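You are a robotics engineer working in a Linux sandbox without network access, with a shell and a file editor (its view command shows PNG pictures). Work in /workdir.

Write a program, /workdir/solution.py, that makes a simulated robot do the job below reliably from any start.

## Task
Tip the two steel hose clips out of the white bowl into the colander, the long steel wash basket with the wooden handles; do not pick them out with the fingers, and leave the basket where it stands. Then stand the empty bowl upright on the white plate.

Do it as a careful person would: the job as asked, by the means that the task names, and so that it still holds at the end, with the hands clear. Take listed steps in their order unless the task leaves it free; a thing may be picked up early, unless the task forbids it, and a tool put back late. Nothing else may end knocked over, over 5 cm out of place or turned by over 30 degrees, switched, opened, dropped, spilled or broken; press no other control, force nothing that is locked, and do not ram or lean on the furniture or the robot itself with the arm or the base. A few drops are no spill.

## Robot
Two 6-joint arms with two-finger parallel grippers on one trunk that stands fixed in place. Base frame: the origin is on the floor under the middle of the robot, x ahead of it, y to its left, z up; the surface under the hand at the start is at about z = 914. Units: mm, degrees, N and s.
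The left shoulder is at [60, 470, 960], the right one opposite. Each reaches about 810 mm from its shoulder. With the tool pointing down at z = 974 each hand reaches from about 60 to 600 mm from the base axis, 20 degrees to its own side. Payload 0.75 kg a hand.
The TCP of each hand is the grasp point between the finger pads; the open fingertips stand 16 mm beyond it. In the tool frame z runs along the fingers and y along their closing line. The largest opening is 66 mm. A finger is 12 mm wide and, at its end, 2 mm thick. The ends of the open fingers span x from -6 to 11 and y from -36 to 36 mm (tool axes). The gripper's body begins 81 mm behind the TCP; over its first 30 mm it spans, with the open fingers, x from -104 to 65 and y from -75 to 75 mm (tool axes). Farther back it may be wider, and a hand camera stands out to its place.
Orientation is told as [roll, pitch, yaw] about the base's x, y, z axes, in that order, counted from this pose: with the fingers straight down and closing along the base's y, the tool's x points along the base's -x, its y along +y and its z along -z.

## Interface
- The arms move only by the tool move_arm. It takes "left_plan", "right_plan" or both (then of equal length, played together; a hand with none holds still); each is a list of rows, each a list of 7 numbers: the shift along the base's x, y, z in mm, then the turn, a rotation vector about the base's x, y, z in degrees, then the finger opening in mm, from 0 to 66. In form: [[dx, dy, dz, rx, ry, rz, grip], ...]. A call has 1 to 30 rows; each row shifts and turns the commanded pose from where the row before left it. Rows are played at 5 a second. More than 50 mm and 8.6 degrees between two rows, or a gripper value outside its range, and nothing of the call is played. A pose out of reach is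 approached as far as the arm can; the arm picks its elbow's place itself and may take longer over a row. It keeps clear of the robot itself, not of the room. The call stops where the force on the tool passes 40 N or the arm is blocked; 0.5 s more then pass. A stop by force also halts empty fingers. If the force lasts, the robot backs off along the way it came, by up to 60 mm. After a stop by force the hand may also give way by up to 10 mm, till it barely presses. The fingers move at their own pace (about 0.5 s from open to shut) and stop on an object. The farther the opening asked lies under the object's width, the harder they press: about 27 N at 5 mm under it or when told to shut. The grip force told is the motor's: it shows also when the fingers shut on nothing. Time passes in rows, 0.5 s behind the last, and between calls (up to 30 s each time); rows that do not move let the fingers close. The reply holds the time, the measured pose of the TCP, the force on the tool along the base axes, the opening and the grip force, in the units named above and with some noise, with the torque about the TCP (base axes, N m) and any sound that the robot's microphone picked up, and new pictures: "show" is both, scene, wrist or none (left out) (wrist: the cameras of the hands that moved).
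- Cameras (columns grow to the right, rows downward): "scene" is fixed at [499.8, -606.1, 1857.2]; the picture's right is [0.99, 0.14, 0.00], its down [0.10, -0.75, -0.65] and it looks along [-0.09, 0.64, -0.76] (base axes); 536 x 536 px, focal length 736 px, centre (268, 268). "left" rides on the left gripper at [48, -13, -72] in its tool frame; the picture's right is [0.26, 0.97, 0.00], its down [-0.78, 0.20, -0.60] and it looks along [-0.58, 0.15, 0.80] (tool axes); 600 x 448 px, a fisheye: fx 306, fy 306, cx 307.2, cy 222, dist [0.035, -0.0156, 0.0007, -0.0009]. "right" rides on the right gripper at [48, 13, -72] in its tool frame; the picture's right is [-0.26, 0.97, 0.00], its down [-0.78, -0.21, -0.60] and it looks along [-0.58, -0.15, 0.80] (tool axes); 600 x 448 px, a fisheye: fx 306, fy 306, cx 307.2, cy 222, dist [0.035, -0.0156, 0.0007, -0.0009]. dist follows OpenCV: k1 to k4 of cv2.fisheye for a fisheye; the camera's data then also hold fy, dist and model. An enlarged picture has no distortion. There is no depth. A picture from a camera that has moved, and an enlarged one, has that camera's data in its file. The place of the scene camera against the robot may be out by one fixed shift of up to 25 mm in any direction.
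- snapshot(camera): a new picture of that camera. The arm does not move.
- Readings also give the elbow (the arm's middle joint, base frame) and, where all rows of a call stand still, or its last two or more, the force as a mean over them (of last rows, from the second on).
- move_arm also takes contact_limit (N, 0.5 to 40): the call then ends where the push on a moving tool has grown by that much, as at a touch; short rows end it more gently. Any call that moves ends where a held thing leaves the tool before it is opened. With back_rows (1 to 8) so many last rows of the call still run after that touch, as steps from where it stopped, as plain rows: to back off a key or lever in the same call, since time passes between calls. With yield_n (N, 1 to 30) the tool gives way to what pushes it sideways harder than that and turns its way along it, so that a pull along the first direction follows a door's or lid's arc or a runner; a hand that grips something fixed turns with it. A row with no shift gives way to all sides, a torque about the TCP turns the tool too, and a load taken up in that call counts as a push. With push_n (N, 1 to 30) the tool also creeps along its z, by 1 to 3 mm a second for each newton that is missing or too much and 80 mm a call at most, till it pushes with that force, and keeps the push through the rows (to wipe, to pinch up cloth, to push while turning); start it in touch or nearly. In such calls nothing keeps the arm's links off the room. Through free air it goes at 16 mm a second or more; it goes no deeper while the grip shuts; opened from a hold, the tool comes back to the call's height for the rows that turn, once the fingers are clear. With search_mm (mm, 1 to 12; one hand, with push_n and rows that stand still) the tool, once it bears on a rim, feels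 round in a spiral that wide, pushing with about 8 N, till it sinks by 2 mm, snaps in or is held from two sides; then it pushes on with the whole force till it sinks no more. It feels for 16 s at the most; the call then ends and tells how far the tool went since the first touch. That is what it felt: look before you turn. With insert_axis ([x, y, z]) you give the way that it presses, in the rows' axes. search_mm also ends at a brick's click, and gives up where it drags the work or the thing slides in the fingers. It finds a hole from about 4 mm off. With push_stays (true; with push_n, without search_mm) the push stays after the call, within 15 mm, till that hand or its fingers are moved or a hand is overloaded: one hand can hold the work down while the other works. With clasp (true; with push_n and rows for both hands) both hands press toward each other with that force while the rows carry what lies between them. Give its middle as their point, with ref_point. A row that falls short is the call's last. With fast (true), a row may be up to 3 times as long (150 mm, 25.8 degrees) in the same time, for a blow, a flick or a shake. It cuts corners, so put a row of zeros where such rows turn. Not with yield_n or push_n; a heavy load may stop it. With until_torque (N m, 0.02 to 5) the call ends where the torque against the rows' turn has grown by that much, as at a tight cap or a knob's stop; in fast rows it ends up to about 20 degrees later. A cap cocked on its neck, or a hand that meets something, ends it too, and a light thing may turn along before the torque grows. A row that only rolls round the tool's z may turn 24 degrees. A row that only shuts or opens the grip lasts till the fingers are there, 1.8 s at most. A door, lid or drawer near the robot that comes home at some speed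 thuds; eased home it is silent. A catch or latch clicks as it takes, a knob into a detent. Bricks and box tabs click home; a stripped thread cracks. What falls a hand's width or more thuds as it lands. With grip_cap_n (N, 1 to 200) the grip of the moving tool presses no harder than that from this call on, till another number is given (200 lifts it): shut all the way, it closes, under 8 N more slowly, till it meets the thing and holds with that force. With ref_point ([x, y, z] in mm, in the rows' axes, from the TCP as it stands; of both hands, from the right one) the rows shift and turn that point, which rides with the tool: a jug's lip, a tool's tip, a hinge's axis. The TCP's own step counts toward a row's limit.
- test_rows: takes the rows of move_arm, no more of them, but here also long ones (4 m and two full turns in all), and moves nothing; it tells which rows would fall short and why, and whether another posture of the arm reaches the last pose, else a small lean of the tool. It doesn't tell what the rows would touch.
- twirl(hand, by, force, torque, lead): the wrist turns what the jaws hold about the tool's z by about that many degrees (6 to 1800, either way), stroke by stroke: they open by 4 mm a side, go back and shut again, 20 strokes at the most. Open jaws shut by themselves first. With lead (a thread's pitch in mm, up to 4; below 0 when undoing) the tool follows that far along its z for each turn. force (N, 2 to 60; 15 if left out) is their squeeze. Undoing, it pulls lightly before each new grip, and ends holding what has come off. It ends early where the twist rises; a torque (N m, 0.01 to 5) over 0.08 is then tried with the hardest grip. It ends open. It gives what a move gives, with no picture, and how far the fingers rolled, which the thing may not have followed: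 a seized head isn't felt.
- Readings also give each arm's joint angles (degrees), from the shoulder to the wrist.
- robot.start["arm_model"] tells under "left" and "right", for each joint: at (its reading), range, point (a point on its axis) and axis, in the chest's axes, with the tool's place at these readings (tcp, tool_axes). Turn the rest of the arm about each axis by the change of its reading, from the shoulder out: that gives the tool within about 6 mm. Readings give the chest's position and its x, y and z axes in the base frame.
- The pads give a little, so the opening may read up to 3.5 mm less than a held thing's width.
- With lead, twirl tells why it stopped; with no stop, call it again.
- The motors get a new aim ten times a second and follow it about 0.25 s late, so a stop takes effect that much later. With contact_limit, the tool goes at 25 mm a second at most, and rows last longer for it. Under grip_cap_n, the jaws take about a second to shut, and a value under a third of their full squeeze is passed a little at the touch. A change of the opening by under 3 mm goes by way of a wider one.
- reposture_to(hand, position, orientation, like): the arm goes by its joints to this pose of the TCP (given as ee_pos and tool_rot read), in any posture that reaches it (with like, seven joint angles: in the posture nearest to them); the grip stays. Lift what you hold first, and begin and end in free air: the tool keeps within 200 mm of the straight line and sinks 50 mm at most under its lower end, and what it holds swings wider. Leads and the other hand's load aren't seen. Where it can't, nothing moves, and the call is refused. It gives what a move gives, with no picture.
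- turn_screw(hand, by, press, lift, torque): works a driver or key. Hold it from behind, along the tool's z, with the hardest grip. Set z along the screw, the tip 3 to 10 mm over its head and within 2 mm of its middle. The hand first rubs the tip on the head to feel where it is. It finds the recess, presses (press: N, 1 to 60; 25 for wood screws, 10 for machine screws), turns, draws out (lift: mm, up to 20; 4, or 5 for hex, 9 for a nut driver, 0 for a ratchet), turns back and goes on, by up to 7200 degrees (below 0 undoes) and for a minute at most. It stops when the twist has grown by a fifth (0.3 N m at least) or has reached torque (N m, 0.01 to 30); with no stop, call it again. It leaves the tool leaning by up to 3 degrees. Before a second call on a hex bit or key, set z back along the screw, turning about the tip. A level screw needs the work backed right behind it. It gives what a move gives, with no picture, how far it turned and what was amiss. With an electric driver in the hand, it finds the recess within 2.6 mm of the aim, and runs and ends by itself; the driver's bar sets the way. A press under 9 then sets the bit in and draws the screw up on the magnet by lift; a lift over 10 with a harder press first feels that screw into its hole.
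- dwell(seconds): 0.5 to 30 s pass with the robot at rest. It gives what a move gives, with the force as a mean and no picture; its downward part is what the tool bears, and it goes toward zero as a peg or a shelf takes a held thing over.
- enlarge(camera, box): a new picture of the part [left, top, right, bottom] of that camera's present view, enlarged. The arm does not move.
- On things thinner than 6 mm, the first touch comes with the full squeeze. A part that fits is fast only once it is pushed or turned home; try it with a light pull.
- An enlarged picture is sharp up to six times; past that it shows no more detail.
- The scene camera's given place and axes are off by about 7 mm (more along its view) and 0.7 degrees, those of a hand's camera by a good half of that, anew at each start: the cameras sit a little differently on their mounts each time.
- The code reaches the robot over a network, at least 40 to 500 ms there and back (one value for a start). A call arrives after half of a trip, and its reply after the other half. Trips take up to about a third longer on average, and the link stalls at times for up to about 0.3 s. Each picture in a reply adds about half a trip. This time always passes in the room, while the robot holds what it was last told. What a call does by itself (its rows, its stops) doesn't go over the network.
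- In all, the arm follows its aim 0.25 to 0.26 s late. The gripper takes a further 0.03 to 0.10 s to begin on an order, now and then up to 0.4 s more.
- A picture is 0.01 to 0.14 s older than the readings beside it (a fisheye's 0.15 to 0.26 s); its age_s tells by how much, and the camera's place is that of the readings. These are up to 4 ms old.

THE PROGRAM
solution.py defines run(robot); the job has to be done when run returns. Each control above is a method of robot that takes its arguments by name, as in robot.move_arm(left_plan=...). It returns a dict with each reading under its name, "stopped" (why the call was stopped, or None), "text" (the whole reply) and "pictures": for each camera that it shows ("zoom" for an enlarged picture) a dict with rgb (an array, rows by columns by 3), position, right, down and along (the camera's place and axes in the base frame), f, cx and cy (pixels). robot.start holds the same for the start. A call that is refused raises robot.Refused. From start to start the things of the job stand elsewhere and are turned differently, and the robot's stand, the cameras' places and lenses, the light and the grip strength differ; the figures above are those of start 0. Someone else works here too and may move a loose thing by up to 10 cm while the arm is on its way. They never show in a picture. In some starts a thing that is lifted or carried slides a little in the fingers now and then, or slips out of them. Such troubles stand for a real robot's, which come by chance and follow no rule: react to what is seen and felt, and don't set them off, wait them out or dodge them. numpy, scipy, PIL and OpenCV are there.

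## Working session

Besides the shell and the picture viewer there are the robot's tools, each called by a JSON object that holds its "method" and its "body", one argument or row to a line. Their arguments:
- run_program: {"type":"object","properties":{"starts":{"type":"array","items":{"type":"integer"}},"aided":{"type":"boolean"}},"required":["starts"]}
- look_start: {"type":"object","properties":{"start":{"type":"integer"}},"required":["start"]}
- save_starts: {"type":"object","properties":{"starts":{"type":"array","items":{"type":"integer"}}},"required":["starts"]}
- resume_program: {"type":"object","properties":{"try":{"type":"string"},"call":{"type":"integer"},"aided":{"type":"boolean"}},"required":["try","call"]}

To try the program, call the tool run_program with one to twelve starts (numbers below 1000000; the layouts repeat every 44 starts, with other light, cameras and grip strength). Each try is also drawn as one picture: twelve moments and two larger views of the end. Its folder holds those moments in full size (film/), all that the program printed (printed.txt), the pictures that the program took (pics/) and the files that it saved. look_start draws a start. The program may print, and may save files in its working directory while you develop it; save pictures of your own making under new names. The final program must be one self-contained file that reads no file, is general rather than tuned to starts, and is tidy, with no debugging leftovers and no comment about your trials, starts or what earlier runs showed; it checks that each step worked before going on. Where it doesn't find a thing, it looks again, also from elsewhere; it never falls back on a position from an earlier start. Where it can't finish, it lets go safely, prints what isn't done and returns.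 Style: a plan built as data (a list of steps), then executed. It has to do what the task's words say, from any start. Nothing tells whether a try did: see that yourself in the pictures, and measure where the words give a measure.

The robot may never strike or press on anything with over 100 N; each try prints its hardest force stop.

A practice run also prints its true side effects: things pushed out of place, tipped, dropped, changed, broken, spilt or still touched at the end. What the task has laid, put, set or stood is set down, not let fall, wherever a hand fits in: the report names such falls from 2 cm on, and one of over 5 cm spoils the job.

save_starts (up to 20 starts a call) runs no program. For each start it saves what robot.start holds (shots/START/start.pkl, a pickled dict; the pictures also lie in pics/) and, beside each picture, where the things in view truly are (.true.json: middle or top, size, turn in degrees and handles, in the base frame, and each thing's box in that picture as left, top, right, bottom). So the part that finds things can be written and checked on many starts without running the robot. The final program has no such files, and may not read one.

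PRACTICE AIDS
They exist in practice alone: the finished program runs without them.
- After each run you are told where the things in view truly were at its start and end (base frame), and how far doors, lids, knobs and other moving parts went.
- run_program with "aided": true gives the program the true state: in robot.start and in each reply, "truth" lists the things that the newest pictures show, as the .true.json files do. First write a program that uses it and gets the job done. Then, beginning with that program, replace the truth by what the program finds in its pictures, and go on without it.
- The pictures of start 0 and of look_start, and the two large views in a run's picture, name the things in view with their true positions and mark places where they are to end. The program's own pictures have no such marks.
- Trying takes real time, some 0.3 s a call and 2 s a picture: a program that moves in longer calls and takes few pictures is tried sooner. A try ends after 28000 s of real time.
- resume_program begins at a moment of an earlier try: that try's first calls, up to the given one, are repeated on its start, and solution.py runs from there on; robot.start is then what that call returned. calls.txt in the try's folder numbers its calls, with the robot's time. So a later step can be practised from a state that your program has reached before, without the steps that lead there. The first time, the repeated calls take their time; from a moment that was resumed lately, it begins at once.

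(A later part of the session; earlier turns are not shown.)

View /workdir/runs/015_start97/film.png

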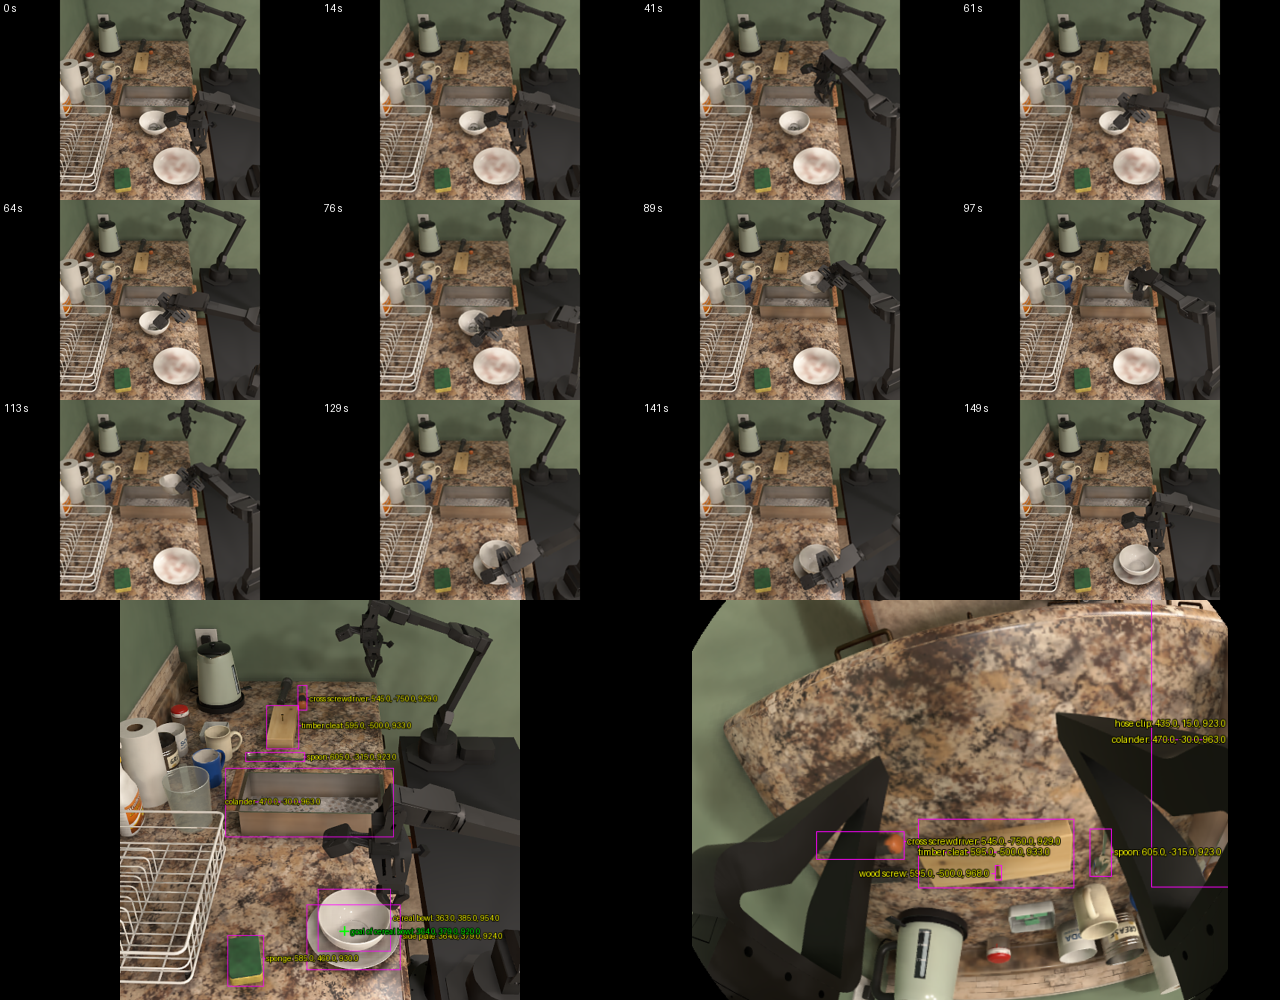

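```bash
cd /workdir && wc -l src/*.py && cat src/40_job.py
```

```text
  206 src/10_geometry.py
  231 src/20_vision.py
  230 src/30_planning.py
  492 src/40_job.py
 1159 total


# --------------------------------------------------------------------------------------- moving

BRISK, STEADY, SLOW, CREEP = 28.0, 18.0, 10.0, 3.0  # mm per row
MM_PER_DEGREE = 4.0
ROWS_PER_CALL = 30


def length(step):
    return max(np.linalg.norm(step[:3]), MM_PER_DEGREE * np.linalg.norm(step[3:]), 1e-6)


def paced(path, pace):
    """Poses at even intervals of at most `pace` along a path, without its first pose."""
    steps = [change(start, end) for start, end in zip(path, path[1:])]
    covered = np.cumsum([0] + [length(step) for step in steps])
    marks = np.linspace(0, covered[-1], int(np.ceil(covered[-1] / pace)) + 1)[1:-1]
    parts, legs = np.modf(np.interp(marks, covered, np.arange(len(path))))
    return [changed(path[leg], part * steps[leg])
            for leg, part in zip(legs.astype(int), parts)] + [path[-1]]


class Arm:
    """One arm with its last readings (`tool`, `opening`) and its last orders (`aim`, `grip`)."""

    def __init__(self, robot, hand):
        self.robot, self.hand = robot, hand
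        self.read(robot.start)
        self.aim = self.home = self.tool
        self.grip = WIDE

    def read(self, reply):
        rotation = Rotation.from_euler("xyz", reply[f"{self.hand}_tool_rot"], degrees=True)
        self.tool = pose(reply[f"{self.hand}_ee_pos"], rotation.as_matrix()) @ FINGERS_DOWN
        self.opening = reply[f"{self.hand}_opening"]

    def play(self, path, pace, **options):
        """Move along a path and come to rest. Returns why the arm stopped short, if it did."""
        poses = paced([self.aim, *path], pace) + [path[-1]] * 2
        for first in range(0, len(poses), ROWS_PER_CALL):
            part = [self.aim] + poses[first:first + ROWS_PER_CALL]
            rows = [change(start, end).tolist() + [self.grip] for start, end in zip(part, part[1:])]
            reply = self.robot.move_arm(**{f"{self.hand}_plan": rows}, show="none", **options)
            self.read(reply)
            self.aim = part[-1]
            if reply["stopped"] or length(change(self.tool, self.aim)) > 2 * SAG:
                self.aim = self.tool
                return reply["stopped"] or "it fell short of its aim"
        return None

    def move(self, path, pace=BRISK):
        """Move to the end of a path. On an outstretched arm friction alone may read as an
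        overload, so there a stopped move is taken up again, twice at most."""
        was_holding = self.holds()
        for _ in range(3):
            stopped = self.play(path, pace)
            require(self.holds() or not was_holding, "the bowl slipped out of the fingers")
            if not stopped or posture(self.hand, self.tool).stretch < STRETCH_LIMIT - 30:
                break
            path = path[np.argmin([length(change(self.tool, ahead)) for ahead in path]):]
        require(not stopped, f"the {self.hand} arm was stopped on its way")

    def holds(self):
        return self.grip == SHUT and self.opening > 1.5

    def travel(self, tool):
        if length(change(self.aim, tool)) > 2:
            self.move(swing(self.hand, self.aim, tool))

        self.grip = opening
        self.play([self.aim], SLOW)

    def allow_for_lag(self):
        """Count the next move from where the tool is, as its lag persists while it keeps its way."""
        self.aim = self.tool


# -------------------------------------------------------------------------------------- looking

WORK_AREA = ((500.0, 0.0), (255.0, 660.0))  # middle and half sizes of the counter in reach
NEARBY = (135.0, 135.0)  # how far a thing may be from where it was last seen
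LEANINGS = turn(np.vstack([ring(tilt, count=tilt // 2 + 4) for tilt in range(9, 46, 9)]))
LOOKOUTS = ((300, 470, 0), (300, 400, -45), (330, 180, -25))  # x, y and yaw of the left hand


class Eyes:
    """The cameras, and the places at which they last saw the things."""

    def __init__(self, robot, arms):
        self.robot, self.arms = robot, arms
        self.places = {}
        self.correction = np.zeros(3)  # of the scene camera's place
        self.mounts = dict.fromkeys(arms)  # errors of the hand cameras' places

    def view(self, camera, thing, picture=None):
        """A camera's view, in which a thing is to be looked for."""
        picture = picture or self.robot.snapshot(camera=camera)["pictures"][camera]
        blockers = [arm_balls(hand, arm.tool, arm.opening) for hand, arm in self.arms.items()]
        if thing is not BOWL and BOWL in self.places:
            blockers.append(balls_at(self.places[BOWL], BOWL_BALLS + [0, 0, 0, 6]))
        if camera not in self.arms:
            return View(picture, np.vstack(blockers), correction=self.correction)
        arm = self.arms[camera]
        if self.mounts[camera] is None and arm.opening > WIDE - 1:
            self.mounts[camera] = mount_error(picture, arm.tool)
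        mount = np.zeros(3) if self.mounts[camera] is None else self.mounts[camera]
        return View(picture, np.vstack(blockers), arm.tool, arm.tool[:3, :3] @ mount)

    def close_up(self, view, thing, frame):
        """An enlarged view of a dish that the scene camera shows; any other view as it is."""
        if view.on_hand or thing is BASKET:
            return view
        pixels = view.pixels(carried(frame, thing.points))
        corners = np.clip([pixels.min(0) - 14, pixels.max(0) + 14], 0, view.rgb.shape[1::-1])
        reply = self.robot.enlarge(camera="scene", box=corners.astype(int).ravel().tolist())
        return self.view("scene", thing, reply["pictures"]["zoom"])

    def seek(self, thing, view, around=None, extent=NEARBY, leaning=False):
        """Look for a thing, by default near its last place, and note where it is. A hand's camera
        cannot tell how a dish leans, so it keeps to what is known of that."""
        last = self.places.get(thing, pose())
        centre = np.array([*around, COUNTER + thing.height]) if around else place(last)
        up = last[:3, 2] if view.on_hand else Z
        if thing is BASKET:
            span = 90 if around else 30
            attitudes = turn(Z, heading(last) + np.arange(-span, span, 2.5))
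        else:
            attitudes = LEANINGS if leaning else righting(pose(), up)[None]
        guesses = [*likely_poses(view, thing, attitudes, centre, extent)] + [last] * (not around)
        sightings = filter(None, (
            follow_up(self.close_up(view, thing, guess), thing, guess) for guess in guesses
            if view.shows(carried(guess, thing.points)).mean() > LEAST_SHARE))
        sighting = best_of(sightings) if thing is BASKET else next(sightings, None)
        if sighting:
            self.places[thing] = grounded(view, thing, sighting.pose, up)
        return sighting

    def survey(self):
        """Find all three things afresh: from above, else with the hands' cameras."""
        self.places = {}
        for camera in self.viewpoints():
            picture = self.robot.snapshot(camera=camera)["pictures"][camera]
            for thing, leaning in ((BOWL, False), (BOWL, True), (PLATE, False), (BASKET, False)):
                if thing not in self.places and (camera == "scene" or not leaning):
                    self.seek(thing, self.view(camera, thing, picture), *WORK_AREA, leaning)
                    if camera != "scene" and self.bowl_from_plate() < PLATE_RADIUS:
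                        self.places.pop(thing, None)  # from close by, one rim passes for either
            missing = [thing.name for thing in (BOWL, PLATE, BASKET) if thing not in self.places]
            if not missing:
                return
        raise Setback(f"the {' and the '.join(missing)} cannot be found standing on the counter")

    def bowl_from_plate(self):
        known = BOWL in self.places and PLATE in self.places
        return apart(self.places[BOWL], self.places[PLATE]) if known else np.inf

    def viewpoints(self):
        """Cameras to look through, each brought to a new place before it is named."""
        yield "scene"
        for hand, arm in self.arms.items():
            for x, y, yaw in LOOKOUTS:
                position = (x, SIDE[hand] * y, place(arm.home)[2])
                arm.travel(pose(position) @ turn(Z, SIDE[hand] * yaw) @ FINGERS_DOWN)
                yield hand
            yield "scene"
            arm.travel(arm.home)

    def align(self):
        """Correct the scene camera's place, and with it the other things' places, so that it sees
        the bowl where a hand has just seen it. Returns whether the bowl was in plain view."""
        bowl = self.places[BOWL]
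        sighting = self.seek(BOWL, self.view("scene", BOWL), extent=(70, 70))
        plain = bool(sighting) and sighting.share > 0.5
        if plain:
            self.correction += place(bowl) - place(sighting.pose)
            shift = pose((place(bowl) - place(self.places[BOWL])) * [1, 1, 0])
            self.places = {thing: shift @ frame for thing, frame in self.places.items()}
        self.places[BOWL] = bowl
        return plain

    def track(self, thing, *cameras):
        """Look at a thing again and return how far it has moved. It is taken to have stayed only
        if its place is hidden from all these cameras."""
        before, in_sight = self.places[thing], False
        for camera in cameras:
            view = self.view(camera, thing)
            if self.seek(thing, view):
                shift = apart(before, self.places[thing])
                turned = (heading(self.places[thing]) - heading(before) + 90) % 180 - 90
                if view.on_hand and shift < 20:
                    self.places[thing] = before
                return shift + 2 * abs(turned) * (thing is BASKET)
            in_sight |= view.shows(carried(before, thing.points), margin=10).mean() > 0.6
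        require(not in_sight, f"the {thing.name} is no longer where it was")
        return 0.0


# -------------------------------------------------------------------------------------- the job

ROUNDS, MOST_REPEATS, MOST_POURS = 12, 4, 3
ON_PLATE = 25.0  # how far the bowl may stand from the plate's middle
MOST_SLIDE = 22.0  # how much of a turn of the bowl in the fingers the wrist makes up for
FIRM_HOLD = (5.5, 17.0)  # openings of fingers that are shut deep on the bowl's curved wall
CLUTTERED, CLUTTERED_IN_HAND = 0.06, 0.09  # shares of fine detail that mean a clip is in the bowl


class Job:
    """What is known of the job's state, and the steps that plans are made of."""

    def __init__(self, robot):
        self.arms = {hand: Arm(robot, hand) for hand in SIDE}
        self.eyes = Eyes(robot, self.arms)
        self.calibrated = self.emptied = self.spilt = self.aloft = False
        self.pours = 0
        self.intended = self.held = None  # the bowl's pose in the tool frame
        self.skew = pose()  # how the hand at work is turned from its readings
        self.taken_from = None  # where the hand that holds the bowl saw it stand

    def execute(self, plan):
        for step in plan:
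            getattr(self, step.action)(*step.arguments)

    # Plans.

    def free_hands(self, way="put_aside"):
        """Steps that set a held bowl down in the given way and take both hands home."""
        plan = []
        for hand, arm in self.arms.items():
            if arm.holds():
                plan += [Step(way, (hand,))] * self.aloft + [Step("release", (hand,))]
            plan += [Step("park", (hand,))]
        return plan

    def take_stock(self):
        return [Step("survey", ())] + [Step("calibrate", ())] * (not self.calibrated)

    def remaining(self):
        poured = self.emptied or self.pours >= MOST_POURS
        if poured and self.on_plate():
            return []
        return make_plan(*(self.eyes.places[thing] for thing in (BOWL, PLATE, BASKET)), poured)

    # Checks and parts of steps.

    def on_plate(self):
        return self.eyes.bowl_from_plate() < ON_PLATE and slant(self.eyes.places[BOWL]) < 6

    def undone(self):
        parts = (("the clips are not tipped into the basket", self.emptied and not self.spilt),
                 ("the bowl does not stand on the plate", self.on_plate()))
        return [part for part, done in parts if not done]

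    def easiest(self, best_way, hand, *where):
        """The best stance or pour, or None. Where making up for all of the bowl's slide in the
        fingers would strain the arm, part of the slide is left as a tilt."""
        slide, options = change(self.intended, self.held), []
        for part in (1, 0.6, 0.3, 0):
            held = changed(self.intended, part * slide)
            cost, way = best_way(hand, held, *where, self.eyes.places[BASKET])
            options.append((cost + ((1 - part) * length(slide) / 25)**2, way, held))
        cost, way, self.held = min(options, key=lambda option: option[0])
        return way if np.isfinite(cost) else None

    def stance(self, hand, bowl):
        tool = self.easiest(best_stance, hand, bowl)
        require(tool is not None, f"the {hand} hand cannot hold the bowl upright at that place")
        return tool

    def plate_stance(self, hand):
        return self.stance(hand, standing(place(self.eyes.places[PLATE]), PLATE_FLOOR))

    def sight_bowl(self, hand):
        """Look down at the standing bowl and into it; returns how far it is from where expected."""
        before, view = self.eyes.places[BOWL], self.eyes.view(hand, BOWL)
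        sighting = self.eyes.seek(BOWL, view)
        require(sighting, f"the {hand} hand does not see the bowl standing under it")
        self.skew = (np.linalg.inv(view.tool) @ self.eyes.places[BOWL]
                     @ np.linalg.inv(sighting.pose) @ view.tool)
        self.emptied = self.pours > 0 and clutter(view, sighting.pose) < CLUTTERED
        return place(self.eyes.places[BOWL]) - place(before)

    def check_hold(self, hand):
        """See how the bowl sits in the fingers; returns whether it looks empty."""
        require(self.arms[hand].holds(), "the bowl is not in the fingers")
        view = self.eyes.view(hand, BOWL)
        seen = held_pose(view, self.intended)
        if seen is None:
            seen = np.linalg.inv(self.skew) @ self.held
        slide = change(self.intended, self.skew @ seen)
        self.held = changed(self.intended, slide / max(np.linalg.norm(slide[3:]) / MOST_SLIDE, 1))
        self.eyes.places[BOWL] = view.tool @ self.held
        return clutter(view, view.tool @ seen) < CLUTTERED_IN_HAND

    def require_firm_hold(self, hand):
        require(FIRM_HOLD[0] < self.arms[hand].opening < FIRM_HOLD[1],
                "the fingers have no firm hold on the bowl")

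    def hold_level(self, hand, height=None, drift=0.0):
        """Bring the held bowl upright, with its rim at a height, by default that for carrying."""
        arm, to_tool = self.arms[hand], np.linalg.inv(self.held)
        bowl = arm.aim @ self.held
        goal = pose(place(bowl) + drift, (righting(bowl) @ bowl)[:3, :3])
        goal[2, 3] = height or carry_height(hand, goal @ to_tool, self.held, self.eyes.places[BASKET])
        path = [changed(bowl, part * change(bowl, goal)) for part in np.linspace(0.1, 1, 10)]
        arm.move(within_reach(hand, path @ to_tool), STEADY)

    def carry(self, hand, tool):
        arm = self.arms[hand]
        arm.move(carry_path(hand, arm.aim, tool, self.held, self.eyes.places[BASKET]), STEADY)
        self.check_hold(hand)

    def tip(self, hand, pour, start, end, pace):
        """Tilt the bowl on; returns how far it is then seen to be tilted."""
        self.require_firm_hold(hand)
        bowls = np.array([tipped(pour, tilt) for tilt in np.linspace(start, end, 11)])
        self.arms[hand].move(within_reach(hand, bowls @ np.linalg.inv(self.held)), pace)
        self.check_hold(hand)
        return slant(self.eyes.places[BOWL])

    def start_pour(self, hand):
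        """Bring the bowl over the basket and tilt it as far as the clips stay in it. Returns the
        pour, or None if the basket is found to have moved meanwhile."""
        pour = self.easiest(best_pour, hand)
        require(pour, f"the {hand} hand cannot tip the bowl over the basket")
        self.carry(hand, pour.level @ np.linalg.inv(self.held))
        if self.eyes.track(BASKET, "scene") < 18:
            self.tip(hand, pour, 0, SAFE_TILT, STEADY)
            if self.eyes.track(BASKET, "scene") < 18:
                return pour
            self.hold_level(hand)
        return None

    def touch_down(self, hand, tool):
        """Lower the bowl till it bears; returns whether it does so at the height of `tool`. Joint
        friction may pass for a touch, so one that comes early is tried again more firmly."""
        arm = self.arms[hand]
        tool = pose((place(self.taken_from)[2] - COUNTER - BOWL_HEIGHT) * Z) @ tool
        arm.move([pose(24 * Z) @ tool], SLOW)
        arm.allow_for_lag()
        for newtons in (3, 4, 5, 6, 7, 8):
            touched = arm.play([pose(-30 * Z) @ tool], CREEP, contact_limit=newtons)
            require(arm.holds(), "the bowl slipped out of the fingers")
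            if place(arm.tool)[2] < place(tool)[2] + 2.5 * newtons:
                return bool(touched)
        return False

    # The steps of a plan.

    def survey(self):
        self.eyes.survey()

    def calibrate(self):
        """Find the scene camera's error by looking at the bowl from close by, if it is upright."""
        if slant(self.eyes.places[BOWL]) < 6:
            hand, tool = vantage(self.eyes.places[BOWL])
            self.reach(hand, tool)
            self.sight_bowl(hand)
            if not self.eyes.align():
                self.park(hand)
                require(self.eyes.align(), "the scene camera does not see the bowl")
            self.calibrated = True

    def reach(self, hand, tool):
        """Bring an open hand to a pose above the things, with the other hand out of its way."""
        self.park("left" if hand == "right" else "right")
        self.arms[hand].grip = WIDE
        self.arms[hand].travel(tool)

    def grasp(self, hand, lean):
        arm, eyes = self.arms[hand], self.eyes
        self.intended = self.held = np.linalg.inv(grip(hand, lean))
        self.reach(hand, drawn_back(hand, self.stance(hand, eyes.places[BOWL]), HOVER))
        require(np.linalg.norm(self.sight_bowl(hand)) < 45, "the bowl has moved")
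        eyes.align()
        require(eyes.track(BASKET, "scene") < 45, "the basket has moved")
        self.held = self.skew @ self.intended
        tool = self.stance(hand, eyes.places[BOWL])
        arm.travel(drawn_back(hand, tool, NEAR))
        shift = self.sight_bowl(hand)
        require(np.linalg.norm(shift) < 15, "the bowl has moved")
        tool = pose(shift) @ tool
        for opening, waypoint in ((WIDE, poised(tool)), (AJAR, tool)):
            arm.grip = opening
            arm.allow_for_lag()
            arm.move([waypoint], SLOW)
            seen = fit(eyes.view(hand, BOWL), BOWL, tool @ self.intended, np.diag([7] * 3 + [5] * 3))
            require(seen.support > 0.5 and apart(seen.pose, tool @ self.intended) < 18,
                    "the bowl's wall is not between the fingers")
        self.taken_from, self.aloft = eyes.places[BOWL], False
        arm.set_grip(SHUT)
        self.require_firm_hold(hand)
        self.check_hold(hand)

    def lift(self, hand):
        """Raise the bowl a little, and away from the basket if that stands close."""
        basket = self.eyes.places[BASKET]
        local = place(np.linalg.inv(basket) @ self.eyes.places[BOWL])
        gap = box_distance(local, BASKET_OUTSIDE) - BOWL_RADIUS
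        away = np.sign(local[1]) * basket[:3, 1] * (abs(local[1]) > BASKET_OUTSIDE[1])
        self.aloft = True
        self.hold_level(hand, LOW_CARRY, np.clip(35 - gap, 0, 20) * away)
        self.require_firm_hold(hand)
        looks_empty = self.check_hold(hand)
        if not self.pours:
            self.spilt = looks_empty

    def pour(self, hand):
        pour = self.start_pour(hand) or self.start_pour(hand) or self.start_pour(hand)
        require(pour, "the basket's place is not certain")
        tilt = FULL_TILT + 6 * self.pours
        reached = self.tip(hand, pour, SAFE_TILT, tilt, SLOW)
        if reached < tilt - 6:
            self.tip(hand, pour, tilt, tilt + min(tilt - reached, 15), SLOW)
        self.pours += 1
        self.hold_level(hand)
        self.emptied = self.check_hold(hand)
        require(self.emptied, "something seems to be left in the bowl")

    def stand_on_plate(self, hand):
        for _ in range(3):
            tool = self.plate_stance(hand)
            self.carry(hand, pose(-80 * (tool @ self.held)[:3, 0]) @ tool)  # the plate in view
            if self.eyes.track(PLATE, "scene", hand) > 40:
                continue
            self.carry(hand, self.plate_stance(hand))
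            bears = self.touch_down(hand, self.plate_stance(hand))
            self.eyes.places[BOWL] = self.arms[hand].tool @ self.held
            self.eyes.seek(PLATE, self.eyes.view("scene", PLATE))
            if bears and self.eyes.bowl_from_plate() < ON_PLATE:
                return
            self.hold_level(hand)
        raise Setback("the bowl does not come to stand on the plate")

    def stand_on_counter(self, hand, spot):
        self.carry(hand, self.stance(hand, spot))
        require(self.touch_down(hand, self.stance(hand, spot)), "the bowl does not reach the counter")

    def put_aside(self, hand):
        """Stand the bowl on a free spot nearby, such as the one it was taken from."""
        arm, plate, basket = self.arms[hand], self.eyes.places[PLATE], self.eyes.places[BASKET]
        self.hold_level(hand)
        spots = [self.taken_from] + free_spots(plate, basket)
        costs = [apart(spot, arm.tool @ self.held) / 20 + 10 * slant(spot)
                 + best_stance(hand, self.held, spot, basket)[0] for spot in spots]
        self.stand_on_counter(hand, standing(place(spots[np.argmin(costs)])))

    def lower(self, hand):
        """Lower the bowl onto whatever is under it."""
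        arm = self.arms[hand]
        arm.allow_for_lag()
        arm.play([pose((COUNTER + 20 - place(arm.tool)[2]) * Z) @ arm.tool], CREEP, contact_limit=8)

    def release(self, hand):
        arm = self.arms[hand]
        self.eyes.places[BOWL] = standing(place(arm.tool @ self.held))
        arm.set_grip(AJAR)
        tool = arm.aim
        arm.move([poised(tool)], STEADY)
        arm.grip = WIDE
        arm.move([drawn_back(hand, tool, HOVER)])

    def park(self, hand):
        arm = self.arms[hand]
        low = COUNTER + 175 - place(arm.aim)[2]
        if low > 10:
            arm.set_grip(AJAR)
            arm.move([drawn_back(hand, arm.aim, low)], STEADY)
        arm.grip = WIDE
        arm.travel(arm.home)


def run(robot):
    job, setbacks = Job(robot), Counter()
    for _ in range(ROUNDS):
        try:
            job.execute(job.free_hands() + job.take_stock())
            plan = job.remaining()
            if not plan:
                break
            job.execute(plan)
        except (Setback, robot.Refused) as setback:
            print(f"Setback: {setback}.")
            job.calibrated = False
            setbacks[str(setback)] += 1
            if setbacks[str(setback)] == MOST_REPEATS:
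                break
    for way in ("put_aside", "lower"):
        with suppress(Setback, robot.Refused):
            job.execute(job.free_hands(way))
    print(f"Not done: {'; '.join(job.undone())}." if job.undone() else "Done.")
```

```bash
cd /workdir && cat src/30_planning.py
```

```text
# ------------------------------------------------------------------------------------- planning

# The bowl is pinched deep on its wall. The fingers also lean along the rim: that puts the hand's
# camera above the bowl and lets a roll of the wrist tip it. Leans are listed best first.
WALL_ANGLE, WALL_BULGE = 31.0, 4.0
GRIP_DEPTH, LEANS = 29.0, (25, 15, 0, 35, 45)
WIDE, AJAR, SHUT = 66.0, 46.0, 0.0
HOVER, NEAR = 150.0, 75.0  # how far the hand is drawn back from its grip when it looks

SAG = 38.0  # how far the loaded hand may hang under its aim
LOW_CARRY = COUNTER + BOWL_HEIGHT + SAG + 44  # heights of the bowl's rim
HIGH_CARRY = COUNTER + BASKET_HEIGHT + BOWL_HEIGHT + SAG + 33
POUR_DIP = 26.0  # how far the bowl comes down as it is tipped
SAFE_TILT, FULL_TILT = 45.0, 105.0  # the clips stay in the bowl; they are sure to leave it
STRETCH_LIMIT = 568.0  # on a straighter arm, joint friction reads as a large force
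HEADINGS = np.arange(0.0, 360.0, 5.0)

Step = namedtuple("Step", "action arguments")
Pour = namedtuple("Pour", "level axis")  # the bowl's upright pose and, in its frame, the tilt axis


def grip(hand, lean):
    """Pose of the tool in the bowl's frame, holding the rim on its +x side."""
    angle = np.radians(WALL_ANGLE)
    down_wall = np.array([-np.sin(angle), 0, -np.cos(angle)])
    outward = np.array([np.cos(angle), 0, -np.sin(angle)])
    closing = SIDE[hand] * outward
    axes = np.column_stack([np.cross(closing, down_wall), closing, down_wall])
    return pose(BOWL_RADIUS * X + GRIP_DEPTH * down_wall + WALL_BULGE * outward, axes) @ turn(Y, lean)


def tightness(room, ease, give):
    """Cost of having so little room: slight with `ease` of it, steep once there is none, and
    infinite when more than `give` is lacking."""
    cost = np.exp(-np.maximum(room, 0) / ease) + 30 * (np.minimum(room, 0) / give)**2
    return np.where(room > -give, cost, np.inf)


def strain(hand, tool, slack=0.0):
    """How awkward a tool pose is for the arm; infinite beyond its limits (widened by `slack`)."""
    stretch, roll, bend, spin, _, wrist = posture(hand, tool)
    most_bend = np.interp(spin, (-130, -115), (92, 110))  # the camera housing meets the forearm
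    span = np.linalg.norm((wrist - shoulder(hand))[..., :2], axis=-1)
    limits = ((STRETCH_LIMIT - stretch, 20, 10), (span - 215, 30, 30), (155 - abs(roll), 8, 5),
              (bend - 20, 8, 6), (most_bend - bend, 6, 5), (spin + 160, 8, 5), (60 - spin, 8, 40))
    return (sum(tightness(room, ease, give * (1 + slack)) for room, ease, give in limits)
            + 0.2 * (roll / 90)**2 + 0.2 * ((spin + 110) / 70)**2)


def within_reach(hand, tool):
    """The pose, drawn level toward the shoulder as far as it takes to keep the elbow bent."""
    arm = posture(hand, tool).wrist - shoulder(hand)
    level = arm * [1, 1, 0]
    allowed = np.sqrt(np.maximum(STRETCH_LIMIT**2 - arm[..., 2:]**2, 0))
    excess = np.maximum(1 - allowed / np.linalg.norm(level, axis=-1, keepdims=True), 0)
    return pose(-excess * level) @ tool


def drawn_back(hand, tool, distance):
    """The pose from which the fingers come down over the bowl's wall."""
    return within_reach(hand, pose(distance * (0.6 * Z - 0.45 * tool[..., :3, 2])) @ tool)


def poised(tool):
    """The pose from which the fingers slide along the bowl's wall to their grip."""
    return tool @ pose(-45 * Z)


def at_height(hand, tool, held, height):
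    """The pose that carries the bowl's rim at the given height."""
    rise = np.multiply.outer(height - place(tool @ held)[..., 2], Z)
    return within_reach(hand, pose(rise) @ tool)


def box_distance(points, half):
    beyond = abs(points[..., :2]) - half
    return np.linalg.norm(np.maximum(beyond, 0), axis=-1) + np.minimum(beyond.max(-1), 0)


def basket_gap(basket, frame, balls):
    """Least distance between the basket's walls and balls that ride on a frame."""
    points = carried(np.linalg.inv(basket) @ frame, balls[:, :3])
    beside = np.maximum(box_distance(points, BASKET_OUTSIDE), -box_distance(points, BASKET_INSIDE))
    above = points[..., 2] - np.interp(abs(points[..., 0]), (150, 190), (0, HANDLE_RISE))
    return (np.hypot(np.maximum(beside, 0), np.maximum(above, 0)) - balls[:, 3]).min(-1)


def hand_gap(basket, tool, opening):
    """Least distance from the hand to the basket, and from its body to plate height."""
    lowest = (carried(tool, HAND_BALLS[:, :3])[..., 2] - HAND_BALLS[:, 3]).min(-1)
    return np.minimum(basket_gap(basket, tool, np.vstack([finger_balls(opening), HAND_BALLS])),
                      lowest - COUNTER - PLATE_HEIGHT)


BOWL_BALLS = np.vstack([np.column_stack([ring(radius, z, 16), np.full(16, size)])
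                        for radius, z, size in ((59, -4, 16), (45, -22, 22), (20, -45, 23))])


def carry_gap(basket, tool, held):
    """Least distance from the basket to the hand or the bowl, with the arm hanging its lowest."""
    sagged = pose(-SAG * Z) @ tool
    return np.minimum(hand_gap(basket, sagged, SHUT), basket_gap(basket, sagged @ held, BOWL_BALLS))


def best_stance(hand, held, bowl, basket):
    """Cost and tool pose of the best way to hold a standing bowl, which may be turned at will."""
    tools = bowl @ turn(Z, HEADINGS) @ np.linalg.inv(held)
    costs = tightness(place(tools)[:, 2] - COUNTER - 28, 2, 6)
    for tool, opening in ((tools, AJAR), (poised(tools), WIDE),
                          (drawn_back(hand, tools, HOVER), WIDE)):
        costs += strain(hand, tool) + tightness(hand_gap(basket, tool, opening) - 12, 10, 10)
    return costs.min(), tools[np.argmin(costs)]


def tipped(pour, tilt):
    """The bowl's pose at a tilt of a pour."""
    return pose(-POUR_DIP * min(tilt / 60, 1) * Z) @ pour.level @ turn(pour.axis, tilt)


def best_pour(hand, held, basket):
    """Cost and form of the best way to tip the bowl over the basket."""
    spots = np.array([(along, across, 0) for along in (-100, -80, -55, -30, 0, 40)
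                      for across in (-14, 0, 14)], float)
    centres = carried(basket, spots) * [1, 1, 0] + HIGH_CARRY * Z
    levels = pose(centres)[:, None] @ turn(Z, HEADINGS)
    options = []
    for lip in (180, 195, 205, 215, 225, 235):  # degrees round the rim from the fingers
        outlet = turn(Z, SIDE[hand] * lip)[:3, 0]
        pours = Pour(levels, np.cross(Z, outlet))
        landing = place(np.linalg.inv(basket) @ levels @ pose(40 * outlet))
        costs = (((lip - 180) / 60)**2 + (spots[:, None, 1] / 20)**2
                 + 2 * tightness(-box_distance(landing, BASKET_INSIDE) - 48, 10, 10))
        for tilt in np.linspace(0, FULL_TILT, 6):
            tools = tipped(pours, tilt) @ np.linalg.inv(held)
            gap = hand_gap(basket, pose(-SAG * Z) @ tools, SHUT)
            costs = costs + strain(hand, tools) / 3 + tightness(gap, 10, 10)
        best = np.unravel_index(np.argmin(costs), costs.shape)
        options.append((costs[best], Pour(levels[best], pours.axis)))
    return min(options, key=lambda option: option[0])


def swing(hand, start, end):
    """Poses that take the wrist straight from start to end, turning the way that the joints
    allow."""
    wrist = pose(-HAND_LENGTH * Z)
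    start, end = start @ wrist, end @ wrist
    short = heading(end @ np.linalg.inv(start))
    for yaw in (short, short - np.copysign(360, short)):
        rest = change(start, pose(place(end), (turn(Z, -yaw) @ end)[:3, :3]))
        path = np.array([changed(changed(start, part * rest), np.r_[0, 0, 0, part * yaw * Z])
                         for part in np.linspace(0, 1, 41)[1:]]) @ np.linalg.inv(wrist)
        possible = np.isfinite(strain(hand, path, slack=1))
        if possible[min(np.argmax(possible), 4):].all():
            return path
    raise Setback("the wrist cannot turn from here to there")


def carry_height(hand, tool, held, basket):
    """How high the bowl's rim is carried: low, except where the basket is in the way."""
    gap = carry_gap(basket, at_height(hand, tool, held, LOW_CARRY), held)
    outside = box_distance(place(np.linalg.inv(basket) @ tool @ held), BASKET_OUTSIDE) > 0
    return np.interp(gap * outside, (15, 65), (HIGH_CARRY, LOW_CARRY))


def carry_path(hand, start, end, held, basket):
    """Poses that take the upright bowl to above `end`."""
    path = swing(hand, start, at_height(hand, end, held, carry_height(hand, end, held, basket)))
    return at_height(hand, path, held, carry_height(hand, path, held, basket))


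def standing(position, floor=0.0):
    """Pose of the bowl standing upright at a place."""
    return pose([position[0], position[1], COUNTER + floor + BOWL_HEIGHT])


def vantage(frame):
    """The hand, and its pose, that gets the easiest close look at a place."""
    options = []
    for hand in SIDE:
        grips = standing(place(frame)) @ turn(Z, HEADINGS) @ grip(hand, LEANS[0])
        tools = drawn_back(hand, grips, HOVER)
        costs = strain(hand, tools) + apart(tools, grips) / 20
        options.append((costs.min(), hand, tools[np.argmin(costs)]))
    return min(options, key=lambda option: option[0])[1:]


def free_spots(plate, basket):
    """Places for the bowl between the plate and the basket, where there is sure to be counter."""
    ends = carried(basket, np.outer((-75, -35, 0, 40), X))
    spots = [standing(place(plate) + part * (end - place(plate)))
             for end in ends for part in np.linspace(0.3, 0.75, 16)]
    return [spot for spot in spots if apart(spot, plate) > PLATE_RADIUS + BOWL_RADIUS + 10
            and box_distance(place(np.linalg.inv(basket) @ spot), BASKET_OUTSIDE) > BOWL_RADIUS + 25]


def make_plan(bowl, plate, basket, emptied):
    """The steps that finish the job. One hand does it all if it can; otherwise the bowl is also
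    stood on the counter, before or after the pour, for the other hand or for another grip."""
    goal = standing(place(plate), PLATE_FLOOR)
    stations = [bowl, goal] + free_spots(plate, basket)
    holds = [(hand, lean) for hand in SIDE for lean in LEANS]
    carrying, pouring = [], []  # per hold: cost of a leg from each station to each station
    for hand, lean in holds:
        held = np.linalg.inv(grip(hand, lean))
        costs, tools = map(np.array, zip(*(best_stance(hand, held, s, basket) for s in stations)))
        legs = 20 + 2 * LEANS.index(lean) + costs[:, None] + costs
        rises = np.array([at_height(hand, tools, held, height)
                          for height in np.linspace(LOW_CARRY, HIGH_CARRY, 4)])
        blocked = np.where((carry_gap(basket, rises, held) > 0).all(0), 0, np.inf)
        carrying.append(legs)
        pouring.append(legs if emptied else
                       legs + blocked[:, None] + blocked + best_pour(hand, held, basket)[0])
    carrying, pouring = np.array(carrying), np.array(pouring)
    before, after = carrying.min(0)[0].copy(), carrying.min(0)[:, 1].copy()
    before[:2], after[:2] = (0, np.inf), (np.inf, 0)
    totals = before[:, None] + pouring.min(0) + after
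    require(np.isfinite(totals.min()), "the arms find no way between bowl, basket and plate")
    first, second = np.unravel_index(np.argmin(totals), totals.shape)
    plan = []
    for start, end, pours in ((0, first, False), (first, second, not emptied), (second, 1, False)):
        if start != end or pours:
            hand, lean = holds[np.argmin((pouring if pours else carrying)[:, start, end])]
            plan += [Step("grasp", (hand, lean)), Step("lift", (hand,))]
            plan += [Step("pour", (hand,))] * pours
            plan += [Step("stand_on_plate", (hand,)) if end == 1 else
                     Step("stand_on_counter", (hand, stations[end]))]
            plan += [Step(action, (hand,)) for action in ("release", "sight_bowl", "park")]
    return plan
```

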